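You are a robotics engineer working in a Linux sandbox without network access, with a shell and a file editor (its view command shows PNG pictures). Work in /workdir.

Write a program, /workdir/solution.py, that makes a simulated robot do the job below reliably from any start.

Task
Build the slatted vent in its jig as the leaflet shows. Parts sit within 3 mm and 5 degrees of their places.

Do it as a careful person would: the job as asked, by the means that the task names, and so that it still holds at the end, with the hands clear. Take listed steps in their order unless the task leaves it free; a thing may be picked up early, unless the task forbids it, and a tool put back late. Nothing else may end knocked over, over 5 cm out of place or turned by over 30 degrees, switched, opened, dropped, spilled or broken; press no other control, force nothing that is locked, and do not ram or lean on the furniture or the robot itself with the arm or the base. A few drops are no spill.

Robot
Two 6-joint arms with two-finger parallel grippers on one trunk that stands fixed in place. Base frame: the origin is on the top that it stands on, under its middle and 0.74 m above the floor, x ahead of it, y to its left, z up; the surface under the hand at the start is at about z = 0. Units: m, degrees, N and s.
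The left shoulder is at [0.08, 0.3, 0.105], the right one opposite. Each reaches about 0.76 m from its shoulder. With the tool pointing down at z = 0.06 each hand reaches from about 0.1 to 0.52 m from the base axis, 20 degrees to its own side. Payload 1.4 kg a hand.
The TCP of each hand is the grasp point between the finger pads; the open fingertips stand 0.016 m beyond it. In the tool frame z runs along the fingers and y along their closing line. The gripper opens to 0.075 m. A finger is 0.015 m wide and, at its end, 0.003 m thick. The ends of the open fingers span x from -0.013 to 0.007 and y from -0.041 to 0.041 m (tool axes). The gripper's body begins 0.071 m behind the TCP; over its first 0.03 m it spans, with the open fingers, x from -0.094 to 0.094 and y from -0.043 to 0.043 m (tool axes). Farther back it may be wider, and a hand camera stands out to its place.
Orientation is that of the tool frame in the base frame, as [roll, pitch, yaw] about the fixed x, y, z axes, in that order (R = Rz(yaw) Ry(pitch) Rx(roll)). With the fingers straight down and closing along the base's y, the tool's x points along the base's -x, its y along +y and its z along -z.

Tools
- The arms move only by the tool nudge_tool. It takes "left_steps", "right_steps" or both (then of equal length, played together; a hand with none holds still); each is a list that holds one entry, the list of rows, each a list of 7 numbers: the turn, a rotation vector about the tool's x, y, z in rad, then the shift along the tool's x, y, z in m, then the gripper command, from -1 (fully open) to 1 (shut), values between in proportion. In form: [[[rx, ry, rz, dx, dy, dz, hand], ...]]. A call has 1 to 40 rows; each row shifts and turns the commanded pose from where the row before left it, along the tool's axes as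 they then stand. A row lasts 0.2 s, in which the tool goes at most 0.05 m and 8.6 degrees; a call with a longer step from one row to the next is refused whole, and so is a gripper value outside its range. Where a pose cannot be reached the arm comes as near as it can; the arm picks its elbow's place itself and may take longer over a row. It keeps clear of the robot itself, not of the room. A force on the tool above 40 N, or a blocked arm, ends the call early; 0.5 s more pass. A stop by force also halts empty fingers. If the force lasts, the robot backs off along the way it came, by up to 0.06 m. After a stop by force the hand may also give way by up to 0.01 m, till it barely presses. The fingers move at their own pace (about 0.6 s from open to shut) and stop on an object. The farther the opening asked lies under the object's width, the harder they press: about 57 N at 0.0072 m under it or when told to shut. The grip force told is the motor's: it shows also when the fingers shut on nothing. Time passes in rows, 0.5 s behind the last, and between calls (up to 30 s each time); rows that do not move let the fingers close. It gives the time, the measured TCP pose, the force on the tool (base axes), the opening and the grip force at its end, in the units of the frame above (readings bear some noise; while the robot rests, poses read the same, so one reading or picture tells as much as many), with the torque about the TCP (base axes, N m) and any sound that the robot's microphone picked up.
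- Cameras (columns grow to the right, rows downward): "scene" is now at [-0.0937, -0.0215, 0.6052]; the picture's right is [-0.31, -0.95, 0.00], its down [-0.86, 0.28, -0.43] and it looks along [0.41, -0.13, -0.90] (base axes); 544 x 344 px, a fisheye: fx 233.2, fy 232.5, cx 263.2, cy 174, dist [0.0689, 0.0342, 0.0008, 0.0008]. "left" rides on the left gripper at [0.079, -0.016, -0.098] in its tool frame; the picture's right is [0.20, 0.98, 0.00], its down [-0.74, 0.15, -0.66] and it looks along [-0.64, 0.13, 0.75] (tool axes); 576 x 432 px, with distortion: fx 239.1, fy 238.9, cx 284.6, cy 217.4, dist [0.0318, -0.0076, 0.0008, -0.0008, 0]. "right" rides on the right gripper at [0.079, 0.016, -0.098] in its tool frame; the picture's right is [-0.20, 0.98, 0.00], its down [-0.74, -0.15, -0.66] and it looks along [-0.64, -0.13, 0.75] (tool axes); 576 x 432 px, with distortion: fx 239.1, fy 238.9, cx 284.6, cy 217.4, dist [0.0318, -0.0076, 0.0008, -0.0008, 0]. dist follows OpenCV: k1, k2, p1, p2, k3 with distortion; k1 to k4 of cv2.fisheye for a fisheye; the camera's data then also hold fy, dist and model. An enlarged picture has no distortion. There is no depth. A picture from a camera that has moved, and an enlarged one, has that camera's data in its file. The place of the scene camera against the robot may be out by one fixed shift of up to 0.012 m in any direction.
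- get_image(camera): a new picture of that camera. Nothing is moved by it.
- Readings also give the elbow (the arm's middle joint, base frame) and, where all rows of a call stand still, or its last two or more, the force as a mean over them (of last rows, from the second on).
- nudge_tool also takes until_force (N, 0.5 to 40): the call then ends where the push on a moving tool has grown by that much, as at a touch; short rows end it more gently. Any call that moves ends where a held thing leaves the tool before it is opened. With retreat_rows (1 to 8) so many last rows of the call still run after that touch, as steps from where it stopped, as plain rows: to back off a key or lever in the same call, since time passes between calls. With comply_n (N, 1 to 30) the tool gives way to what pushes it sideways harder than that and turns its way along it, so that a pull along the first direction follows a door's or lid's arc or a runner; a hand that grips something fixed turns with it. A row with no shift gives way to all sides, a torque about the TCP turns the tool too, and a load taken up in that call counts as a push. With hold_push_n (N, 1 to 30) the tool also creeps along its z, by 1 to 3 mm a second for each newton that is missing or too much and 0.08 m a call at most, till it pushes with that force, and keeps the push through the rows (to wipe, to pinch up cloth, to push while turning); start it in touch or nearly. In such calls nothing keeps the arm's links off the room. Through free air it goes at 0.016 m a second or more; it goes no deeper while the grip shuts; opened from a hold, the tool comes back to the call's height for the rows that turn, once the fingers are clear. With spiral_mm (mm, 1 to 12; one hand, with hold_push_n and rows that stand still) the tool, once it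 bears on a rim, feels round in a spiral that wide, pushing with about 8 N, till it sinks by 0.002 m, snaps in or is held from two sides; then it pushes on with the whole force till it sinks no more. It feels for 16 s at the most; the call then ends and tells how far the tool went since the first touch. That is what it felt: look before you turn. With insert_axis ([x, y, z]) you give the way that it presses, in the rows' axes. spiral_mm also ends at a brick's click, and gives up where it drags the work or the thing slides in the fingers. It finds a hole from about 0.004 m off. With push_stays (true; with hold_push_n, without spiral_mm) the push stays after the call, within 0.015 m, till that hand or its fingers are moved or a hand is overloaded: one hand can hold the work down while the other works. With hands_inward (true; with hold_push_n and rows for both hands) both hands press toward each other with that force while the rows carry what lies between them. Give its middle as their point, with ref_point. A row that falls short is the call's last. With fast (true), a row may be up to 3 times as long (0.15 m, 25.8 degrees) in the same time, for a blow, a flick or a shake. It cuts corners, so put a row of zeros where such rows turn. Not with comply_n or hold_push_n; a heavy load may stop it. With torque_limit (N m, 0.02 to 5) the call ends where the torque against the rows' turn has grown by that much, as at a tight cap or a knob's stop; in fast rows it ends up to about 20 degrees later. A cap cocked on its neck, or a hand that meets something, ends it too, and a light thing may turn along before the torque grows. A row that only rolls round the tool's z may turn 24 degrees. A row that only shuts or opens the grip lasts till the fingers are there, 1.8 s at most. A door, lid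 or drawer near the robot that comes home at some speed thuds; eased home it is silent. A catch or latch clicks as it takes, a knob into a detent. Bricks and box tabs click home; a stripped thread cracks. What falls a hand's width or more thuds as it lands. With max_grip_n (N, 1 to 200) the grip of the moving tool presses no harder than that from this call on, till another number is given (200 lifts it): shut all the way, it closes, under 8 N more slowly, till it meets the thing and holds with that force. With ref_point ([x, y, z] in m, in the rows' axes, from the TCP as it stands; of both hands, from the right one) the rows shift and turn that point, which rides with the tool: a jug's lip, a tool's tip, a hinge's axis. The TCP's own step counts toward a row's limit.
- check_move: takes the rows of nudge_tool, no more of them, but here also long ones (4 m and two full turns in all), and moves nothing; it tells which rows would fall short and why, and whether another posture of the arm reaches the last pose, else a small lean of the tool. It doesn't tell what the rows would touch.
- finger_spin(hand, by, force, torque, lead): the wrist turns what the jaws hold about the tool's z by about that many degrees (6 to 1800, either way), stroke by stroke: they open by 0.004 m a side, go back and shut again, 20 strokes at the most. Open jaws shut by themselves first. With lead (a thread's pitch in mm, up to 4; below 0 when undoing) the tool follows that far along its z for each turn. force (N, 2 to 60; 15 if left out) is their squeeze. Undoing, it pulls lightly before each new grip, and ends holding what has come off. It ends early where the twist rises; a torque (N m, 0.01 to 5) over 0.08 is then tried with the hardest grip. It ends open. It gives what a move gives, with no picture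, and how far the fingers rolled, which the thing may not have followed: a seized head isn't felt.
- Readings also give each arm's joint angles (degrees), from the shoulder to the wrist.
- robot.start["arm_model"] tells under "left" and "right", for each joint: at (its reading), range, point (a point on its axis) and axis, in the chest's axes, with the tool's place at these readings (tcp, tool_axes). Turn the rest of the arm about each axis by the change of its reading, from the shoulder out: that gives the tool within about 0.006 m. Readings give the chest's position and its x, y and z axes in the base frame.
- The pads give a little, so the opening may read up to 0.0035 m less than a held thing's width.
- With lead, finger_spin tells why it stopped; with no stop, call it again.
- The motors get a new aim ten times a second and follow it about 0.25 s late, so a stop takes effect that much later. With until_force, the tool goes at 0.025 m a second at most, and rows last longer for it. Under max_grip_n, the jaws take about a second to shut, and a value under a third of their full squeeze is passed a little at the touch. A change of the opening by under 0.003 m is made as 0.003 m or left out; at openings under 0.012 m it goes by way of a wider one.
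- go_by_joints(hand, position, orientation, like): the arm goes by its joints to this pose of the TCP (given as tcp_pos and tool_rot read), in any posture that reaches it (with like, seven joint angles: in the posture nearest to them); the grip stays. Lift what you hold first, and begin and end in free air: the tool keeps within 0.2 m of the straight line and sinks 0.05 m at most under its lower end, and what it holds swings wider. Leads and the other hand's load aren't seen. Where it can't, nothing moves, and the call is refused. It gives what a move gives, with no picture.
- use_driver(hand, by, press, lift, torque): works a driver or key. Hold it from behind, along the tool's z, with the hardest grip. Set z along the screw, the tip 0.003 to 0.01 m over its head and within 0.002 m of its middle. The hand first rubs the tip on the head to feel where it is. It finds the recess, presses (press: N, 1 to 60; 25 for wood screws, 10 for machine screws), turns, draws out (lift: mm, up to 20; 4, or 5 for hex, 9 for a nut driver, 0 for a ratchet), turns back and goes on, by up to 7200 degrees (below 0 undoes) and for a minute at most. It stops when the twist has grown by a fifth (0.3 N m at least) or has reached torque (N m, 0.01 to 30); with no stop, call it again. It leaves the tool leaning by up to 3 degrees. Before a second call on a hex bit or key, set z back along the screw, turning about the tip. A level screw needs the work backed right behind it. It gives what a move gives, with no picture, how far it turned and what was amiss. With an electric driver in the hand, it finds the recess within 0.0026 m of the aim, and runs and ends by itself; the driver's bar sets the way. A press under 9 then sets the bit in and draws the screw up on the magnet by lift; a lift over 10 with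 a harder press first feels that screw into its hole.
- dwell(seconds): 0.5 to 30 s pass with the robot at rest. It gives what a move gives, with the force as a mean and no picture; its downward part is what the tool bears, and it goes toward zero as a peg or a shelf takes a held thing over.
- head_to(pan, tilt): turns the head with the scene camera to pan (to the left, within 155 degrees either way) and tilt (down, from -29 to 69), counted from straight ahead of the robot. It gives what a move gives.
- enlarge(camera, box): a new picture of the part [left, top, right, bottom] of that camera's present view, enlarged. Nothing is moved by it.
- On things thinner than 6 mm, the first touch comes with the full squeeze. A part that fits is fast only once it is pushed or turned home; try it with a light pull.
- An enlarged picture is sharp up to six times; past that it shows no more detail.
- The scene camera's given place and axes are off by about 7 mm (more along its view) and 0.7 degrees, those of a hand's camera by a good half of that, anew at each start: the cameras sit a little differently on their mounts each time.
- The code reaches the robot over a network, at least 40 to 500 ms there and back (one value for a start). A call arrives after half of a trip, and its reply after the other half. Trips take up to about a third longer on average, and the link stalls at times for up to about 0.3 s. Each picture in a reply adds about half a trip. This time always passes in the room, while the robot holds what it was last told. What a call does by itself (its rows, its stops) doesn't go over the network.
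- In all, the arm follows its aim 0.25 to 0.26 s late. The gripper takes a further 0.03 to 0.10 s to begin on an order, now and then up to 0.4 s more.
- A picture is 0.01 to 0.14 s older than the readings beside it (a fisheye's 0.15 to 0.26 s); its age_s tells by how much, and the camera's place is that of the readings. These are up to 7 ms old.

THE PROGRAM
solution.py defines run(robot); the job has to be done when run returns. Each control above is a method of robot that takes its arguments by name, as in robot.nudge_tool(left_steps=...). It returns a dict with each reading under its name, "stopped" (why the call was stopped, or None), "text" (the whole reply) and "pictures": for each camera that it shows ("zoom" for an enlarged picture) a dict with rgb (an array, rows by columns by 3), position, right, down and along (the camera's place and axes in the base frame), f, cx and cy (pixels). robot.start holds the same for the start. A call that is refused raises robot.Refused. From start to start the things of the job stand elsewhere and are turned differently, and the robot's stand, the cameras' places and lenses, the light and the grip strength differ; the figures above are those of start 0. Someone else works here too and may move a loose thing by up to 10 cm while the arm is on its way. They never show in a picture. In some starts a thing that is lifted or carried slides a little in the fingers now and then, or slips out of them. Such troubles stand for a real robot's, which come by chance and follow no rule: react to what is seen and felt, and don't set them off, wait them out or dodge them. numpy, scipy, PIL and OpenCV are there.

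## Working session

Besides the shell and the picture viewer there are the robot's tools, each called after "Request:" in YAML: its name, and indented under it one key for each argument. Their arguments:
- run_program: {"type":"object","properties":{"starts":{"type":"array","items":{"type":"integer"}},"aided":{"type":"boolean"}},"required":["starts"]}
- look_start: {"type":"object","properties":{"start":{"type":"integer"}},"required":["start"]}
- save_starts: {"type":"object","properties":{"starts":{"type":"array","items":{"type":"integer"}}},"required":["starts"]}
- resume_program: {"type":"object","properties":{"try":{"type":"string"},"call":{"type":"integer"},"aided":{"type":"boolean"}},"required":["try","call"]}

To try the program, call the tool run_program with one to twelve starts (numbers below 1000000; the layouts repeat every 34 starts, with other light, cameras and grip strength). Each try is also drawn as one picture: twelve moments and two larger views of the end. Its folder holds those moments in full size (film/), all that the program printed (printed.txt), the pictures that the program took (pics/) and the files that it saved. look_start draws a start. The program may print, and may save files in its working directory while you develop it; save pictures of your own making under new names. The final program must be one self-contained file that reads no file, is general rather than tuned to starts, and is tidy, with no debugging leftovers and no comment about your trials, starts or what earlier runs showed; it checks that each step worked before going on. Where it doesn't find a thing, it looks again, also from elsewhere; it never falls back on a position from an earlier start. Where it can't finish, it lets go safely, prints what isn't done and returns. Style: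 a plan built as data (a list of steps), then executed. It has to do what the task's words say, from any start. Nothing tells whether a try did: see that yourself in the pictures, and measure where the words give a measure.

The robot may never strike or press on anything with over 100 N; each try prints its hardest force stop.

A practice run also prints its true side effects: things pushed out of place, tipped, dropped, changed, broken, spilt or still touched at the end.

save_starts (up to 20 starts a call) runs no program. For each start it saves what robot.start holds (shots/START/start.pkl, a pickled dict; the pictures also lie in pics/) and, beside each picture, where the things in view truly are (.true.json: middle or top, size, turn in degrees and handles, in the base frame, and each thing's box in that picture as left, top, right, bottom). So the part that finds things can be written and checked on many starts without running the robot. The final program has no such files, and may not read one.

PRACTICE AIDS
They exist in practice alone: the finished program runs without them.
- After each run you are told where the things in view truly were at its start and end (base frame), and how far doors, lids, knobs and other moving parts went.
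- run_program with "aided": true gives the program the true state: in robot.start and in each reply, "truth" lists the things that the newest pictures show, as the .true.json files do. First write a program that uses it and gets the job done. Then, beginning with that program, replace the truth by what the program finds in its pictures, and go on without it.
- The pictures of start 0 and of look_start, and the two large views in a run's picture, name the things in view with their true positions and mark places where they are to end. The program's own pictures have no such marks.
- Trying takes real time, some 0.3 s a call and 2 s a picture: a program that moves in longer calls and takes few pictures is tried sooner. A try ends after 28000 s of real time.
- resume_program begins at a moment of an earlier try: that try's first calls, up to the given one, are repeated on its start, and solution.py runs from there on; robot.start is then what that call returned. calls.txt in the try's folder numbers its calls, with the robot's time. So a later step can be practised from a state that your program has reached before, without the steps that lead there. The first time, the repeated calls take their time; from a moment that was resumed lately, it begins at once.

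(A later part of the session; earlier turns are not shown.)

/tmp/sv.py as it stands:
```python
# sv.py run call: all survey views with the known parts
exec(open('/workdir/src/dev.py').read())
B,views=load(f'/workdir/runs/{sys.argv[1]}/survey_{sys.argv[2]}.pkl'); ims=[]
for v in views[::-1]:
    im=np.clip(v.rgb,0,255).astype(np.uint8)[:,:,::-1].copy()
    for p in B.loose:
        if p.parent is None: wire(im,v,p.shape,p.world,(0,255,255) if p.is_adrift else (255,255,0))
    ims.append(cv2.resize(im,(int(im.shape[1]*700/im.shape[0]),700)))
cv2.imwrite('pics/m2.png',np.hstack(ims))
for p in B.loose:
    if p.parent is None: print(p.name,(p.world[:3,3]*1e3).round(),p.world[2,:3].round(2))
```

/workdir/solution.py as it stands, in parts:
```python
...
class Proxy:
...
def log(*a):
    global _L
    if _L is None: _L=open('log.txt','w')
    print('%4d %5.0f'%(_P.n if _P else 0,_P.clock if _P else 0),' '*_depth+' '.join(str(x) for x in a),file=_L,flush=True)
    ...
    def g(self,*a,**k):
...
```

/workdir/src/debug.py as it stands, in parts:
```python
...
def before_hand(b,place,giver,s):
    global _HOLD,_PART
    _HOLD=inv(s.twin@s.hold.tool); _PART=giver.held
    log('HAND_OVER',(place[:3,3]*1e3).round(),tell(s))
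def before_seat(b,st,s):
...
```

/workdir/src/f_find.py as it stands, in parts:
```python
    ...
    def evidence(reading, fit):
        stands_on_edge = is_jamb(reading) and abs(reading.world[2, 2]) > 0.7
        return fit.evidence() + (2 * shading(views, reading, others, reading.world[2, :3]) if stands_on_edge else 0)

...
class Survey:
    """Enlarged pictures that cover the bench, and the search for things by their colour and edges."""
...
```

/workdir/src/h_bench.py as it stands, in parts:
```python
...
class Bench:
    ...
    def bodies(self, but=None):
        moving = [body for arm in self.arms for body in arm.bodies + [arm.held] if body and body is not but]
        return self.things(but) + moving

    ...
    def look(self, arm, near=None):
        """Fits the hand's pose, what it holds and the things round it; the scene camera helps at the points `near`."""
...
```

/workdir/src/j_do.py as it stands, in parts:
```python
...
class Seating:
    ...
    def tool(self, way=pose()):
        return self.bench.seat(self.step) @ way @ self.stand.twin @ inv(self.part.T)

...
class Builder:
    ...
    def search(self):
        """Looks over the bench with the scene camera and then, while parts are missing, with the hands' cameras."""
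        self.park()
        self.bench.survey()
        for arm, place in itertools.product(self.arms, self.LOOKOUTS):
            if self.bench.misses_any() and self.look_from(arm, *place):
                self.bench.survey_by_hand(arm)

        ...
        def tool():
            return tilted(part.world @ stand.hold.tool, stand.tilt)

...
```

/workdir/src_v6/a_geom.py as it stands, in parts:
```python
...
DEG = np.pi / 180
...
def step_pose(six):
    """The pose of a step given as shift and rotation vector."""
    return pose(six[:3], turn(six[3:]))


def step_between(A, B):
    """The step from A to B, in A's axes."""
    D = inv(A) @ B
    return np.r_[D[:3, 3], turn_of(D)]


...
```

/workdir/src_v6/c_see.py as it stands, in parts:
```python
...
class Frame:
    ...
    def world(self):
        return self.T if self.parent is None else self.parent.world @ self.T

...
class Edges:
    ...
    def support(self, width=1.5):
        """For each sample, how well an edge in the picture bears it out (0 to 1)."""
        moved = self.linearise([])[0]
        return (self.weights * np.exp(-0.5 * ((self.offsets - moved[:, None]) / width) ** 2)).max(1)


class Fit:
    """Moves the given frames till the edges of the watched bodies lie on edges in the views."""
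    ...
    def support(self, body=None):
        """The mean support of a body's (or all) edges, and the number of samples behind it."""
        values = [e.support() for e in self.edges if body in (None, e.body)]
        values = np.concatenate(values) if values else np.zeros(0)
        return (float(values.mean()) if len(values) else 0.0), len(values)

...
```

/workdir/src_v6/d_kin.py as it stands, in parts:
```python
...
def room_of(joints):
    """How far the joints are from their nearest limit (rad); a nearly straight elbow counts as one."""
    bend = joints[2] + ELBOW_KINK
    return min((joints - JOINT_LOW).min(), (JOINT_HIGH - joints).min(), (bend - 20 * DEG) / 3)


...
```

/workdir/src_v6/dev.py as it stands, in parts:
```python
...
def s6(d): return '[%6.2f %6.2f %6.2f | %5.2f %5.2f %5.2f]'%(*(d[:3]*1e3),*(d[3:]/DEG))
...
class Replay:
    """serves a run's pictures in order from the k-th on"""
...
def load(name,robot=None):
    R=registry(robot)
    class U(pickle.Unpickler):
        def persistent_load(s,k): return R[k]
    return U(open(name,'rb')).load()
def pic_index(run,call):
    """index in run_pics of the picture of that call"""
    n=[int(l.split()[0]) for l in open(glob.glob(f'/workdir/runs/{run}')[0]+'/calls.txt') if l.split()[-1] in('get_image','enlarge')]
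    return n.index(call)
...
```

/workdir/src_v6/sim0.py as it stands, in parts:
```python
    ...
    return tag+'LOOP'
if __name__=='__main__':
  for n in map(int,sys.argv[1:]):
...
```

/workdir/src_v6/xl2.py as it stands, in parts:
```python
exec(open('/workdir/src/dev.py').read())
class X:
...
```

View /workdir/pics/m.png

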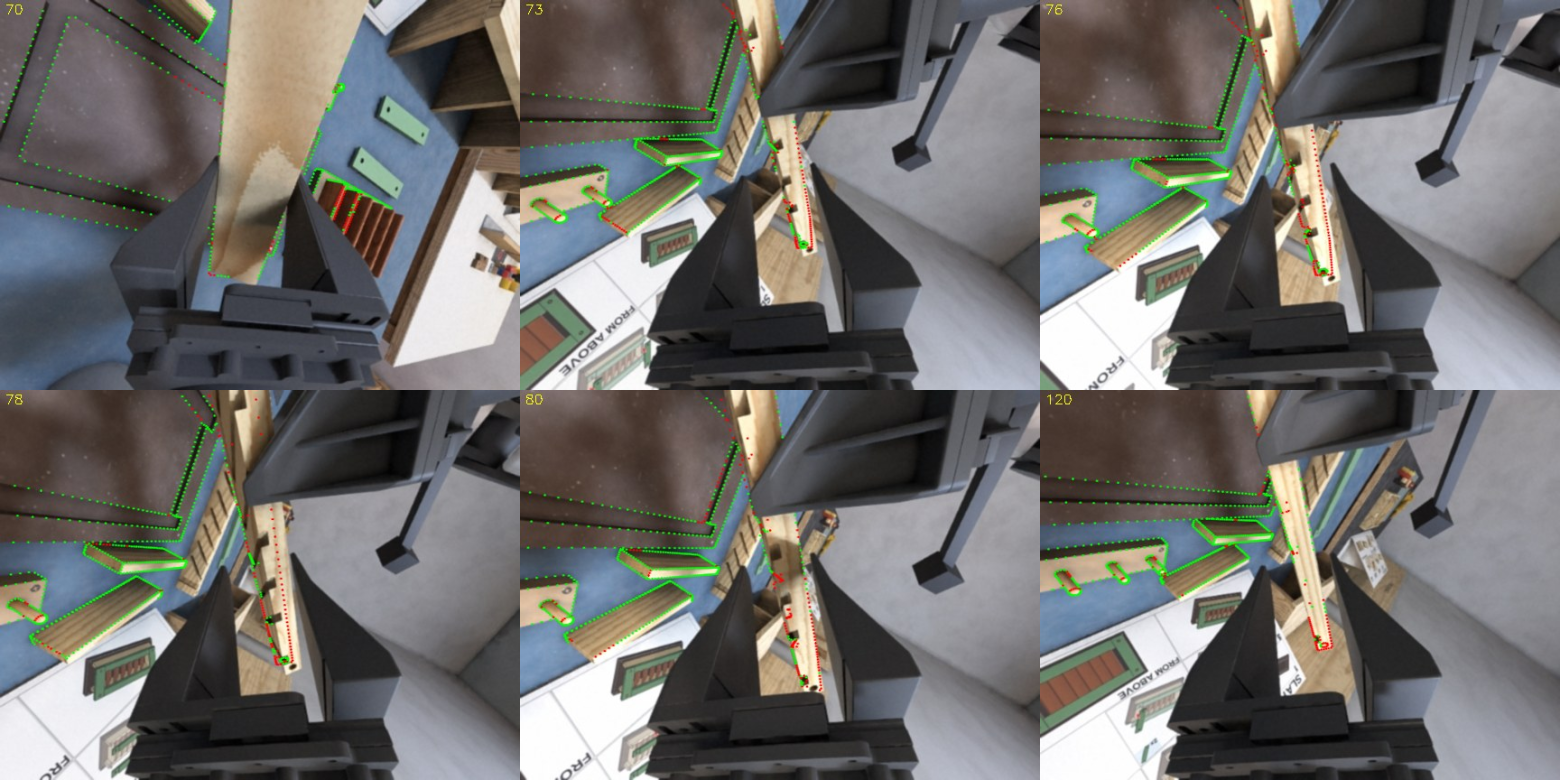

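```bash
cd /workdir; sed -n '/^class Edges/,$p' src/c_see.py
```

```text
class Edges:
    """The edge samples of one body that one view should show, and the edges found near them."""

    def __init__(self, view, body, bodies, reach):
        self.view, self.body, self.reach = view, body, reach
        shape, T, C = body.shape, body.world, view.camera.world
        to_camera = inv(C) @ T
        eye = apply(inv(T), C[:3, 3])
        sight = unit(eye - shape.points)
        facing_a, facing_b = (sight * shape.side_a).sum(1), (sight * shape.side_b).sum(1)
        outline = (facing_a > 0) != (facing_b > 0)
        evenly_lit = np.minimum(shape.side_a @ T[2, :3], shape.side_b @ T[2, :3]) > 0.4
        crease = ~shape.is_smooth & ~evenly_lit & (facing_a > 0.1) & (facing_b > 0.1)
        keep = np.where(shape.is_rim, facing_a > 0.3, outline | crease)
        local = apply(to_camera, shape.points)
        pixels = project(view.lens, local)
        keep &= (local[:, 2] > 0.03) & (np.abs(local[:, :2]).max(1) < 2 * local[:, 2]) & view.inside(pixels, 4)
        along = project(view.lens, apply(to_camera, shape.points + shape.reach)) - pixels
        index = np.flatnonzero(keep & (np.linalg.norm(along, axis=1) > 0.25))
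        rays = apply(T, shape.points[index]) - C[:3, 3]
        distance = np.linalg.norm(rays, axis=1)
        clear = first_hits(bodies, C[:3, 3], rays)[0] > 1 - 0.6 * MM / distance
        index, rays, distance = index[clear], rays[clear], distance[clear]

        normal = unit(along[index]) @ [[0, 1], [-1, 0]]
        aside = unit(np.cross(rays, shape.reach[index] @ T[:3, :3].T)) * (2.5 * distance / view.lens["f"])[:, None]
        towards = project(view.lens, (rays + aside) @ C[:3, :3]) - pixels[index]
        aside *= np.sign((towards * normal).sum(1))[:, None]
        behind, ahead = (first_hits(bodies, C[:3, 3], rays + s * aside)[1] for s in (-1, 1))
        exact = np.array([b.exact for b in bodies] + [True])
        colours = np.array([COLOURS[b.shape.colour][0][:2] for b in bodies] + [(0, 0)])
        dark = np.array([b.shape.colour == "robot" for b in bodies] + [False], int)
        usable = exact[behind] & exact[ahead]
        index, behind, ahead = index[usable], behind[usable], ahead[usable]
        self.count = len(index)
        self.points, self.pixels, self.normal = shape.points[index], pixels[index], normal[usable]
        if self.count:
            inward = (project(view.lens, apply(to_camera, self.points + MM * shape.side_b[index])) - self.pixels)
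            darker = np.sign((inward * self.normal).sum(1)) * shape.is_rim[index] + dark[ahead] - dark[behind]
            self._search(along[index], colours[ahead] - colours[behind], darker)

    def _search(self, along, contrast, darker):
        """Finds the likely edges across each sample: their offsets and their weights."""
        length = np.linalg.norm(along, axis=1, keepdims=True)
        taps = np.linspace(-1, 1, 5)[:, None, None] * (along * np.minimum(1, 7 / length))
        offsets = np.arange(-self.reach - 3, self.reach + 4)
        across = self.pixels[:, None] + offsets[:, None] * self.normal[:, None]
        profile = sample(self.view.rgb, across + taps[:, :, None]).mean(0)
        slope = np.linalg.norm(profile[:, 2:] - profile[:, :-2], axis=2)
        before, here, after = slope[:, 1:-3], slope[:, 2:-2], slope[:, 3:-1]
        strength = here / (profile[:, 3:-3].mean(2) + 40)
        weight = strength ** 2 / (strength ** 2 + 0.12 ** 2)
        weight *= (here >= before) & (here > after) & self.view.inside(across[:, 3:-3], 1)

        sides = np.array([profile[:, 6:] + profile[:, 5:-1], profile[:, 1:-5] + profile[:, :-6]]) / 2
        light = sides.mean(3, keepdims=True) + 1
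        change, new_hue = np.subtract(*chroma(sides)), np.subtract(*chroma(sides * light.min(0) / light))
        size = np.linalg.norm(contrast, axis=1)[:, None]
        agrees = np.einsum("nkc,nc->nk", change, contrast) / (size ** 2 + 1e-9)
        by_colour = np.where(size > 0.33, np.clip(agrees / 0.5, 0.03, 1),
                             0.7 / (1 + (np.linalg.norm(new_hue, axis=2) / 0.35) ** 4))
        by_shade = (profile[:, 5:-1] - profile[:, 1:-5]).sum(2) * darker[:, None] < 0
        weight *= np.where(darker[:, None] != 0, by_shade, by_colour)

        exact = offsets[3:-3] + 0.5 * (before - after) / np.minimum(before - 2 * here + after, -1e-6)
        best = np.argsort(-weight, axis=1)[:, :2 + self.reach // 4]
        self.weights = np.take_along_axis(weight, best, 1)
        self.offsets = np.clip(np.take_along_axis(exact, best, 1), -self.reach - 1, self.reach + 1)

    def linearise(self, frames):
        """How far each sample has moved across its edge, and how that changes with the frames."""
        C = self.view.camera.world
        points = apply(self.body.world, self.points)
        local = apply(inv(C), points)
        probes = project(self.view.lens, local + np.r_[np.zeros((1, 3)), np.eye(3) * 1e-5][:, None])
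        moved = ((probes - self.pixels) * self.normal).sum(2)
        gradient = (moved[1:] - moved[0]).T / 1e-5 @ C[:3, :3].T
        jacobian = np.zeros((self.count, 6 * len(frames)))
        for k, frame in enumerate(frames):
            sign = (frame in self.body.chain()) - (frame in self.view.camera.chain())
            if sign:
                F = frame.world
                jacobian[:, 6 * k:6 * k + 3] = sign * gradient @ F[:3, :3]
                jacobian[:, 6 * k + 3:6 * k + 6] = sign * np.cross(points - F[:3, 3], gradient) @ F[:3, :3]
        return moved[0], jacobian

    def support(self, width=1.5):
        """For each sample, how well an edge in the picture bears it out (0 to 1)."""
        moved = self.linearise([])[0]
        return (self.weights * np.exp(-0.5 * ((self.offsets - moved[:, None]) / width) ** 2)).max(1)


class Fit:
    """Moves the given frames till the edges of the watched bodies lie on edges in the views."""

    PIXEL_NOISE = 1.5
    CLUTTER = 0.08

    def __init__(self, views, watched, bodies, frames):
        self.views, self.watched, self.bodies, self.frames = views, watched, bodies, frames
        self.prior = [frame.T.copy() for frame in frames]
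        self.prior_cov = np.zeros((6 * len(frames),) * 2)
        for k, frame in enumerate(frames):
            self.prior_cov[6 * k:6 * k + 6, 6 * k:6 * k + 6] = frame.cov
        self.cov = self.prior_cov
        self.edges = []

    def run(self, reaches=(12, 5), search=False):
        for stage, reach in enumerate(reaches):
            found = [Edges(view, body, self.bodies, reach) for view in self.views for body in self.watched]
            self.edges = [e for e in found if e.count]
            if not self.edges or not self.frames:
                break
            widths = np.geomspace(max(reach / 2.5, 1.2), 1.0, 7)
            if search and stage == 0:
                self._search(reach)
                widths = np.geomspace(3.0, 1.2, 4)
            for width in widths:
                self._improve(width)
        return self

    def _stack(self):
        moved, jacobian = zip(*[e.linearise(self.frames) for e in self.edges])
        return (np.concatenate(moved), np.vstack(jacobian),
                np.vstack([e.offsets for e in self.edges]), np.vstack([e.weights for e in self.edges]))

    def _move(self, step):
        for k, frame in enumerate(self.frames):
            frame.T = frame.T @ step_pose(step[6 * k:6 * k + 6])

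    def _improve(self, width):
        moved, jacobian, offsets, weights = self._stack()
        gaps = offsets - moved[:, None]
        odds = weights * np.exp(-0.5 * (gaps / width) ** 2)
        share = odds / (odds.sum(1, keepdims=True) + self.CLUTTER) / max(width, self.PIXEL_NOISE) ** 2
        prior = np.linalg.inv(self.prior_cov)
        back = np.concatenate([step_between(f.T, T) for f, T in zip(self.frames, self.prior)])
        self.cov = np.linalg.inv(prior + jacobian.T @ (jacobian * share.sum(1)[:, None]))
        self._move(self.cov @ (prior @ back + jacobian.T @ (share * gaps).sum(1)))

    def _search(self, reach, tries=600):
        """A wide random search, so that the fit does not settle on a neighbouring edge."""
        _, jacobian, offsets, weights = self._stack()
        some = np.linspace(0, len(offsets) - 1, min(len(offsets), 500)).astype(int)
        root = np.linalg.cholesky(self.prior_cov)
        effect, offsets, weights = jacobian[some] @ root, offsets[some], weights[some]
        grid = np.arange(-reach - 6, reach + 7)
        random = np.random.default_rng(0)
        steps = random.normal(size=(4 * tries, len(root)))
        steps[0] = 0
        scales, axes = np.linalg.eigh(effect.T @ effect / len(some))
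        for width in np.geomspace(max(reach / 5, 2.5), 1.5, 6):
            table = (weights[:, :, None] * np.exp(-0.5 * ((offsets[:, :, None] - grid) / width) ** 2)).max(1)
            cells = np.clip(np.rint(steps @ effect.T).astype(int) - grid[0], 0, len(grid) - 1)
            score = table[np.arange(len(some)), cells].sum(1) - 0.5 * (steps ** 2).sum(1)
            best = steps[np.argsort(-score)[:tries // 20]]
            scatter = np.minimum(0.5, 0.5 * width / np.sqrt(np.maximum(scales, 1e-9)))
            steps = np.repeat(best, 20, axis=0) + random.normal(size=(tries, len(root))) * scatter @ axes.T
            steps[::20] = best
        self._move(root @ best[0])

    def support(self, body=None):
        """The mean support of a body's (or all) edges, and the number of samples behind it."""
        values = [e.support() for e in self.edges if body in (None, e.body)]
        values = np.concatenate(values) if values else np.zeros(0)
        return (float(values.mean()) if len(values) else 0.0), len(values)

    def evidence(self):
        """The support that the edges have beyond what stray edges would give them."""
        support, count = self.support()
        return (support - 0.3) * count

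    def cov_of(self, frame):
        k = 6 * self.frames.index(frame)
        return self.cov[k:k + 6, k:k + 6]

    def keep(self):
        """Stores the narrowed covariances in the frames."""
        for frame in self.frames:
            frame.cov = self.cov_of(frame).copy()
        return self

    def undo(self):
        for frame, T in zip(self.frames, self.prior):
            frame.T = T.copy()
```

```bash
cd /workdir; cat > /tmp/h1.py <<'EOF'
# replays first looks of hand-overs; multi-start fits of the offered part
exec(open('/workdir/src/dev.py').read())
import re
def cases():
    for f in sorted(glob.glob('/workdir/runs/*/log.txt')):
        run=f.split('/')[-2]
        if int(run[:3])<int(os.environ.get('FROM',24)): continue
        L=open(f).read().splitlines()
        for i,l in enumerate(L):
            if 'HAND_OVER' in l:
                h=l.split(']')[1].split()[0][0]; calls=[]
                for m in L[i+1:i+30]:
                    if 'opening' in m or 'SETBACK' in m: break
                    if 'look %s '%h in m: calls.append(int(m.split()[0]))
                if calls: yield run,calls
if __name__=='__main__':
  for run,calls in cases():
    c=calls[0]
    try: b,arm,a,k,st=load(f'runs/{run}/lk/{c:04d}.pkl')
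    except Exception as e: print(run,c,repr(e)); continue
    arm.robot=Replay(run,pic_index(run,c)); part=[o.held for o in b.arms if o.held][0]; T0=part.T.copy()
    fit=b.look(arm); views=fit.views; bodies=b.bodies(); T1=part.T.copy(); s0=fit.support(part)
    res=[]; g=np.random.default_rng(1)
    for t in range(16):
        part.T=T0@step_pose(np.linalg.cholesky(part.cov)@g.normal(size=6)*0.8*(t>0))
        f=Fit(views,[part],bodies,[part]); f.prior=[T0]; f.run((20,6),search=True); f=Fit(views,[part],bodies,[part]); f.prior=[T0]; f.run((5,3)); res.append((f.evidence(),f.support(),s6(step_between(T0,part.T))))
    res.sort(key=lambda r:-r[0])
    print(run,c,part.name,'was %.2f/%d'%s0,s6(step_between(T0,T1)),'best %.2f/%d'%res[0][1],res[0][2],'2nd %.2f/%d'%res[1][1],flush=True)
EOF
python3 /tmp/h1.py
```

```text
025_start25 208 near jamb was 0.61/104 [  1.13   0.85   0.05 |  0.64 -0.27  0.42] best 0.61/104 [  1.12   0.83   0.07 |  0.58 -0.27  0.41] 2nd 0.61/104
025_start30 230 near jamb was 0.39/46 [ -5.62  -1.86   4.56 |  1.31  0.06 -0.48] best 0.44/43 [  3.71   0.93  -4.89 | -0.13 -1.75 -2.10] 2nd 0.44/43
027_start30 109 near jamb was 0.22/193 [ -1.69   9.39  11.77 | -0.49 -3.33 -1.65] best 0.30/194 [ -2.85   9.17  13.62 | -0.45 -0.46 -1.26] 2nd 0.30/191
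027_start30 154 near jamb was 0.28/134 [-10.74  -9.45  -0.74 |  2.10 -4.59  3.00] best 0.35/125 [ -1.24  -5.09  -4.04 |  1.89 -4.33  4.48] 2nd 0.28/129
028_start54 75 near jamb was 0.59/134 [  0.69  -0.97  -2.34 |  0.64  0.07  0.58] best 0.60/134 [  0.79  -1.00  -2.09 |  0.63 -0.02  0.57] 2nd 0.60/134
028_start55 73 near jamb was 0.34/155 [ -1.37  -3.75  -3.67 | -4.19 -3.82 -0.17] best 0.36/156 [ -1.82  -3.73  -4.82 | -4.40 -3.25 -0.01] 2nd 0.35/157
028_start55 120 near jamb was 0.35/121 [ -6.25   0.10  -0.84 |  4.97 -1.78  0.17] best 0.36/126 [-12.65  -0.59   1.62 |  3.92 -0.56  0.22] 2nd 0.36/131
028_start55 450 near jamb was 0.11/116 [ -0.02  -7.12  -0.02 |  0.63 -0.32 -3.41] best 0.22/108 [ -0.12   9.25   1.79 |  0.21 -1.56  2.50] 2nd 0.21/109
028_start55 487 near jamb was 0.46/124 [ -0.87  -0.69  -1.36 |  0.96  0.31  0.02] best 0.46/124 [ -0.77  -0.72  -1.20 |  0.92  0.26  0.02] 2nd 0.46/124
028_start57 126 far jamb was 0.46/166 [  4.53  -1.00   4.60 |  1.16 -1.41 -0.46] best 0.48/178 [ -0.01  -1.13   6.41 |  1.58 -2.87 -0.66] 2nd 0.48/178
028_start57 193 end board was 0.46/34 [ -1.01   0.98   1.11 |  0.10  0.14  0.45] best 0.46/34 [ -1.14   0.72   0.72 |  0.12  0.39  0.10] 2nd 0.45/34
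028_start57 485 slat was 0.70/122 [ -0.60   0.60   0.18 | -1.00  0.63 -0.53] best 0.71/120 [ -0.60   0.60   0.19 | -0.91  0.58 -0.56] 2nd 0.71/120
028_start57 507 slat was 0.60/106 [ -0.89   2.10   2.78 |  0.62 -0.18 -0.14] best 0.60/110 [ -0.93   2.05   2.29 |  0.53 -0.24 -0.12] 2nd 0.60/109
028_start58 137 far jamb was 0.68/172 [ -0.85   3.30   2.06 |  3.70 -0.07 -0.35] best 0.68/172 [ -1.00   3.31   1.80 |  3.48  0.00 -0.35] 2nd 0.68/172
028_start59 265 far jamb was 0.49/195 [ -1.33  -1.93   4.05 |  0.65  1.22  0.50] best 0.49/196 [ -0.89  -1.91   3.42 |  0.56  1.04  0.48] 2nd 0.49/196
028_start59 347 end board was 0.26/51 [ -0.26   0.10  -0.51 | -0.49  0.23  1.23] best 0.26/50 [ -0.25   0.06  -0.39 | -0.44  0.14  1.16] 2nd 0.26/50
028_start59 403 end board was 0.85/113 [ -0.48   1.79   1.60 |  2.05 -0.85  0.68] best 0.85/113 [ -0.44   1.86   1.33 |  1.91 -0.55  0.71] 2nd 0.85/113
028_start59 480 end board was 0.78/106 [ -0.17   1.38   0.29 | -0.18 -0.20  0.27] best 0.76/112 [ -0.00   1.35   0.24 | -0.09  0.20  0.23] 2nd 0.79/104
028_start60 109 far jamb was 0.56/187 [  0.64  -0.41   1.26 | -1.73  0.29 -0.06] best 0.56/187 [  0.62  -0.42   1.28 | -1.65  0.30 -0.05] 2nd 0.56/187
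028_start60 185 end board was 0.48/148 [  3.33  -0.48  -3.07 |  0.53 -1.55 -0.41] best 0.52/118 [  2.83  -0.24  -1.18 |  0.28  0.20 -0.50] 2nd 0.52/118
028_start61 164 end board was 0.38/107 [  1.35  -2.00  -1.06 | -2.26  0.00 -2.52] best 0.38/114 [  1.23  -1.96  -0.77 | -1.33  0.00 -2.56] 2nd 0.38/107
028_start63 234 end board was 0.36/31 [ -1.04  -0.67  -0.38 | -0.16  2.01 -0.06] best 0.46/34 [ -8.73  -0.37   0.56 | -0.46  1.45  0.25] 2nd 0.45/34
028_start63 256 end board was 0.57/70 [  0.15  -0.44   0.97 |  0.01 -0.29  0.00] best 0.57/70 [  0.35  -0.41   0.58 |  0.01 -0.11  0.02] 2nd 0.57/70
028_start65 601 long facing was 0.52/27 [  0.97   0.45   0.45 |  0.11  0.18  0.20] best 0.52/27 [  0.72   0.30   0.35 |  0.01  0.02  0.38] 2nd 0.52/27
```

```bash
cd /workdir; cat > /tmp/h2.py <<'EOF'
__name__='x'; exec(open('/tmp/h1.py').read())
ims=[]
for run,calls in cases():
    c=calls[0]; b,arm,a,k,st=load(f'runs/{run}/lk/{c:04d}.pkl'); part=[o.held for o in b.arms if o.held][0]; giver=[o for o in b.arms if o.held][0]
    L={int(l.split()[0]):l for l in open(f'runs/{run}/log.txt') if 'look ' in l}
    sup=[re.search(r'part (\S+)',L[x]).group(1) for x in calls if 'part ' in L[x]]
    print(run,c,part.name,'cam along',arm.camera.world[:3,2].round(2),'tool z',arm.tool.T[:3,2].round(2),'room %.0f %.0f'%(room_of(arm.joints)/DEG,room_of(giver.joints)/DEG),' '.join(sup),L[calls[-1]].split('est-true')[-1][:20])
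    ims.append(cv2.resize(cv2.imread(f'runs/{run}/ov/{c:04d}_0.jpg'),(320,240),interpolation=cv2.INTER_AREA))
while len(ims)%5: ims.append(ims[0]*0)
cv2.imwrite('/workdir/pics/m.png',np.vstack([np.hstack(ims[i:i+5]) for i in range(0,len(ims),5)]))
EOF
python3 /tmp/h2.py
```

```text
025_start25 208 near jamb cam along [-0.24 -0.86 -0.44] tool z [ 0.34 -0.61 -0.71] room 26 21 0.61/104 0.59/108 0.61/107 0.60/90 0.58/65 0.54/79  218   475  look l i
025_start30 230 near jamb cam along [ 0.98  0.12 -0.14] tool z [ 0.64  0.63 -0.44] room 35 27 0.39/46 0.35/47 0.38/49 0.39/33 0.38/33 0.37/35  240   632  look r i
027_start30 109 near jamb cam along [0.76 0.56 0.32] tool z [ 0.45  0.87 -0.21] room 29 35 0.34/145  [ 0.7 -4.5  0.2] y-
027_start30 154 near jamb cam along [ 0.54  0.82 -0.21] tool z [-0.05  0.81 -0.58] room 18 12 0.49/133 0.49/134 0.43/138 0.43/138 0.34/121 0.36/94 0.37/93  [-0.1  1.1  0.4] y-
028_start54 75 near jamb cam along [ 0.54  0.81 -0.23] tool z [-0.05  0.8  -0.59] room 17 11 0.59/134 0.59/134 0.52/124 0.50/127 0.46/136 0.43/84 0.43/83  [ 0.4  1.  -1.1] y-
028_start55 73 near jamb cam along [ 0.4   0.91 -0.1 ] tool z [-0.21  0.89 -0.41] room 16 21 0.34/155 0.36/163 0.33/175 0.34/158 0.25/173  [6.9 2.4 9.8] y-151
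028_start55 120 near jamb cam along [ 0.54  0.81 -0.23] tool z [-0.05  0.8  -0.59] room 19 16 0.35/121  [3.5 1.2 1. ] y27.0
028_start55 450 near jamb cam along [ 0.78 -0.62 -0.04] tool z [ 0.25 -0.88 -0.4 ] room 31 29 0.11/116  [-26.1  -9.7   6.2]
028_start55 487 near jamb cam along [ 0.53  0.82 -0.23] tool z [-0.06  0.8  -0.59] room 19 13 0.46/124 0.46/124 0.41/126 0.42/128 0.39/137 0.38/86 0.35/89  [-0.5 -0.6 -0.2] y-
028_start57 126 far jamb cam along [0.64 0.76 0.13] tool z [ 0.06  0.98 -0.2 ] room 18 17 0.46/166 0.46/166 0.46/188 0.40/182 0.35/186 0.31/198 0.34/207  [-13.7 -14.6  -0.4]
028_start57 193 end board cam along [ 0.98 -0.13 -0.13] tool z [ 0.64 -0.64 -0.43] room 34 35 0.46/34 0.45/33 0.42/34 0.47/30 0.47/32 0.49/48  [ 4.2 -2.7 -1.8] y8
028_start57 485 slat cam along [-0.01 -0.85 -0.53] tool z [ 0.64 -0.64 -0.42] room 21 15 0.70/122 0.70/116 0.74/102 0.70/125 0.70/125 0.72/113  [-0.2 -0.2 -0.1] y-
028_start57 507 slat cam along [-0.63  0.76  0.16] tool z [ 0.  1. -0.] room 8 12 0.60/106 0.62/132 0.62/118 0.65/123 0.64/141 0.64/143  [-0.7  1.5  0.8] y-
028_start58 137 far jamb cam along [-0.17  0.6  -0.78] tool z [ 0.47  0.33 -0.82] room 21 25 0.68/172 0.68/172 0.59/208 0.68/181 0.54/197 0.56/188 0.55/205  [-6.  -0.9  1.6] y-
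028_start59 265 far jamb cam along [ 0.33 -0.94 -0.12] tool z [-0.13 -0.77 -0.62] room 18 22 0.49/195 0.49/195 0.44/197 0.44/198 0.41/201 0.40/195 0.39/191  [0.2 1.6 0.6] y-58.
028_start59 347 end board cam along [0.86 0.41 0.31] tool z [ 0.69  0.64 -0.33] room 34 35 0.26/51  [2.8 1.2 0.7] y-52.
028_start59 403 end board cam along [ 0.5   0.69 -0.53] tool z [-0.18  0.86 -0.47] room 18 10 0.85/113 0.79/98 0.81/94 0.75/81 0.73/78 0.72/79  [-0.1 12.2 -8. ] y-
028_start59 480 end board cam along [-0.01  0.83 -0.56] tool z [ 0.65  0.63 -0.43] room 14 16 0.78/106 0.75/110 0.76/109 0.73/110 0.64/125 0.63/123  [ 0.2  1.5 -0.3] y-
028_start60 109 far jamb cam along [ 0.16 -0.98 -0.13] tool z [ 0.01 -0.68 -0.74] room 17 10 0.56/187 0.56/187 0.50/185 0.55/188 0.50/183 0.51/176 0.51/176  [ 0.6 -0.3  0.6] y-
028_start60 185 end board cam along [0.22 0.97 0.06] tool z [-0.09  0.83 -0.55] room 18 9 0.48/148 0.46/148 0.49/146 0.53/153 0.58/155 0.65/124  [ 0.5 -0.1 -0. ] y-
028_start61 164 end board cam along [0.52 0.86 0.01] tool z [-0.08  0.94 -0.33] room 18 17 0.38/107 0.48/109 0.43/103 0.43/105 0.45/112 0.51/103  [ 1.5  8.2 -3.8] y1
028_start63 234 end board cam along [ 0.99 -0.11 -0.14] tool z [ 0.64 -0.63 -0.44] room 34 31 0.36/31 0.44/32 0.37/36 0.40/36 0.37/34 0.39/34  [-1.  -0.4  0.2] y8
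028_start63 256 end board cam along [-0.62  0.77  0.14] tool z [0.03 1.   0.01] room 8 25 0.57/70 0.55/114 0.64/83 0.59/118 0.56/143 0.64/99  [-1.2  5.   0.3] y1
028_start65 601 long facing cam along [ 0.77  0.62 -0.16] tool z [ 0.19  0.98 -0.  ] room 11 18 0.52/27 0.60/23 0.57/22 0.59/24 0.62/25 0.66/27  [ 4.1 -1.8  1. ] y1
```

View /workdir/pics/m.png

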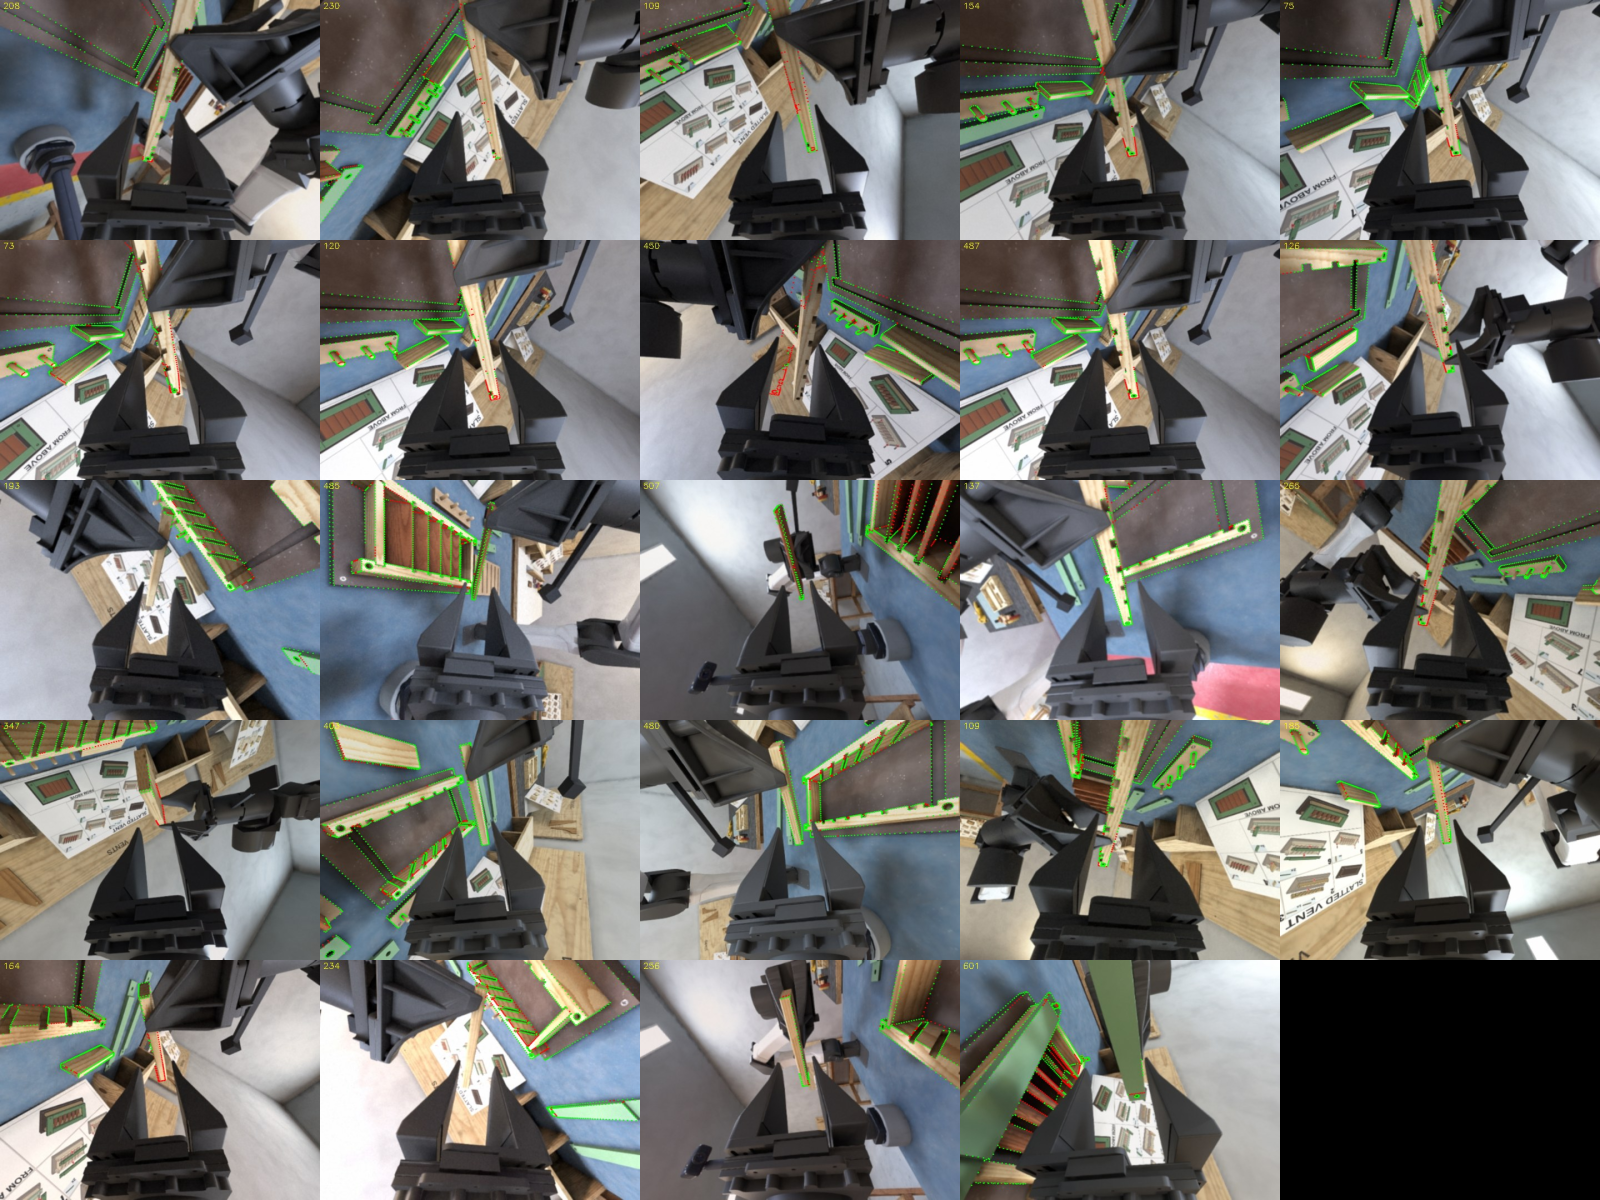

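```bash
cd /workdir; python3 /tmp/sv.py 028_start55 156; python3 - <<'EOF'
import cv2
im=cv2.imread('/workdir/pics/m2.png'); print(im.shape); cv2.imwrite('/workdir/pics/m2.png',cv2.resize(im,None,fx=1800/im.shape[1],fy=1800/im.shape[1],interpolation=cv2.INTER_AREA))
EOF
```

```text
far jamb [388. 258.  23.] [0. 0. 1.]
end board [512.  60.  23.] [0. 0. 1.]
end board [440.  95.  23.] [0. 0. 1.]
long facing [387. 312.   6.] [0. 0. 1.]
short facing [ 535. -360.    6.] [-0. -0.  1.]
short facing [ 420. -348.    6.] [0. 0. 1.]
long facing [364. 448.   6.] [-0. -0.  1.]
(700, 2800, 3)
```

View /workdir/pics/m2.png

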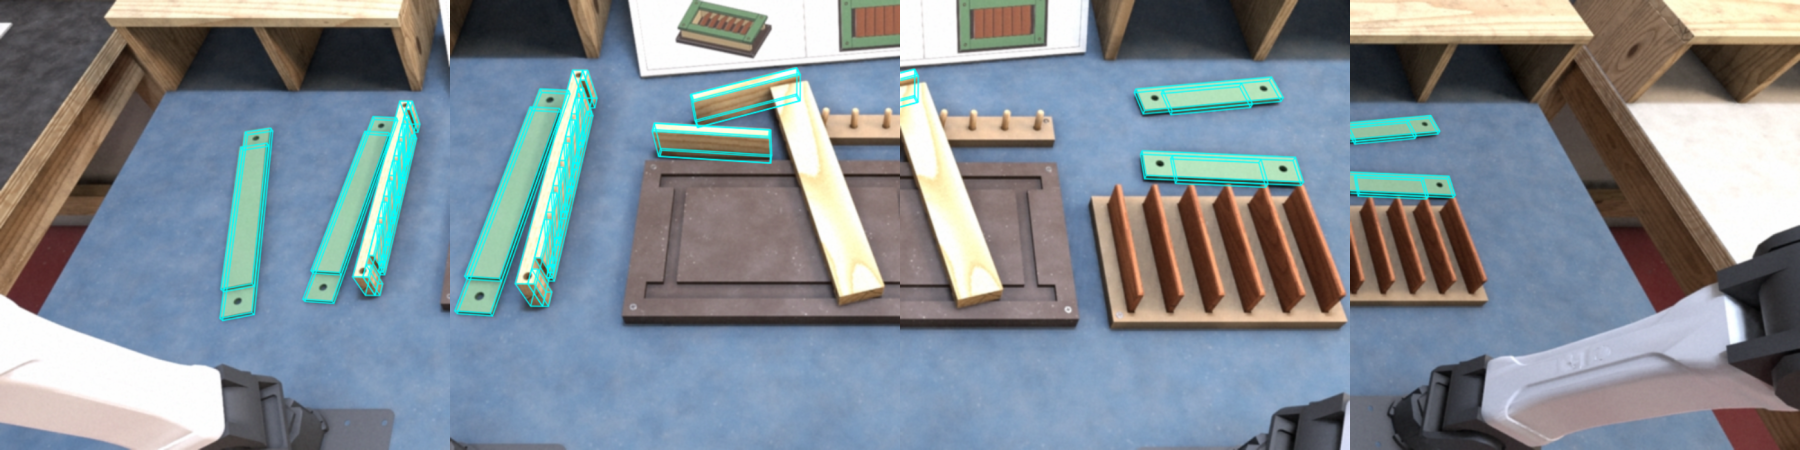

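```bash
cd /workdir; grep -n "def chroma" -A6 src/c_see.py; grep -n "class View" -A22 src/c_see.py; cat > /tmp/c1.py <<'EOF'
exec(open('/workdir/src/dev.py').read())
B,views=load('runs/028_start55/survey_156.pkl'); S=Survey(views,[],B.jig)
v=views[2]; im=v.rgb; h,w=im.shape[:2]; print(h,w)
for name,(x,y) in {'jamb1':(820,170),'jamb2':(850,240),'jamb3':(795,110),'paper':(660,55),'boardtop':(710,128),'arm':(0,0)}.items():
    x=int((x-450)*w/450); y=int(y*h/450)
    if x<0: continue
    print(name,im[y,x].round(),{k:round(float(o[y,x]),2) for k,o in S.odds[2].items()})
v=views[3]; print('arm',v.rgb[int(350*h/450),int(80*w/450)])
ims=[np.dstack([o['pine'],o['paper'],(vv.rgb.max(2)>=250)])*255 for vv,o in zip(views[::-1],S.odds[::-1])]
cv2.imwrite('pics/m.png',cv2.resize(np.hstack(ims).astype(np.uint8),(1800,450),interpolation=cv2.INTER_AREA))
EOF
python3 /tmp/c1.py
```

```text
91:def chroma(rgb):
92-    """Colour without brightness: red against blue, and green against both."""
93-    r, g, b = np.moveaxis(np.log(np.asarray(rgb, np.float32) + 12), -1, 0)
94-    return np.stack([r - b, 1.5 * (g - (r + b) / 2)], -1)
95-
96-
97-def first_hits(bodies, origin, rays):
45:class View:
46-    """A picture and the frame of the camera that took it (x right, y down, z ahead)."""
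47-
48-    def __init__(self, picture, camera):
49-        self.camera = camera
50-        self.rgb = cv2.GaussianBlur(picture["rgb"].astype(np.float32), (0, 0), 0.7)
51-        self.size = np.array(self.rgb.shape[1::-1])
52-        self.lens = {key: value for key, value in picture.items() if key != "rgb"}
53-
54-    def pixels_of(self, points):
55-        return project(self.lens, apply(inv(self.camera.world), points))
56-
57-    def inside(self, pixels, margin=0):
58-        return ((pixels >= margin) & (pixels <= self.size - 1 - margin)).all(-1)
59-
60-
61-def camera_pose(picture):
62-    """The pose that the robot gives for a picture's camera."""
63-    axes = np.c_[picture["right"], picture["down"], picture["along"]]
64-    return pose(picture["position"], Rotation.from_matrix(axes).as_matrix())
65-
66-
67-def project(lens, points):
544 544
jamb1 [254. 247. 193.] {'bench': 0.0, 'jig': 0.0, 'holder': 0.0, 'pine': 0.74, 'cedar': 0.0, 'green': 0.22, 'paper': 0.0, 'robot': 0.0}
jamb2 [255. 255. 207.] {'bench': 0.0, 'jig': 0.0, 'holder': 0.0, 'pine': 0.53, 'cedar': 0.0, 'green': 0.45, 'paper': 0.0, 'robot': 0.0}
jamb3 [255. 255. 245.] {'bench': 0.0, 'jig': 0.0, 'holder': 0.01, 'pine': 0.09, 'cedar': 0.0, 'green': 0.01, 'paper': 0.87, 'robot': 0.02}
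paper [253. 253. 254.] {'bench': 0.0, 'jig': 0.0, 'holder': 0.0, 'pine': 0.0, 'cedar': 0.0, 'green': 0.0, 'paper': 0.98, 'robot': 0.02}
boardtop [254. 254. 241.] {'bench': 0.0, 'jig': 0.0, 'holder': 0.03, 'pine': 0.33, 'cedar': 0.0, 'green': 0.02, 'paper': 0.6, 'robot': 0.02}
arm [254.26 254.76 254.75]
```

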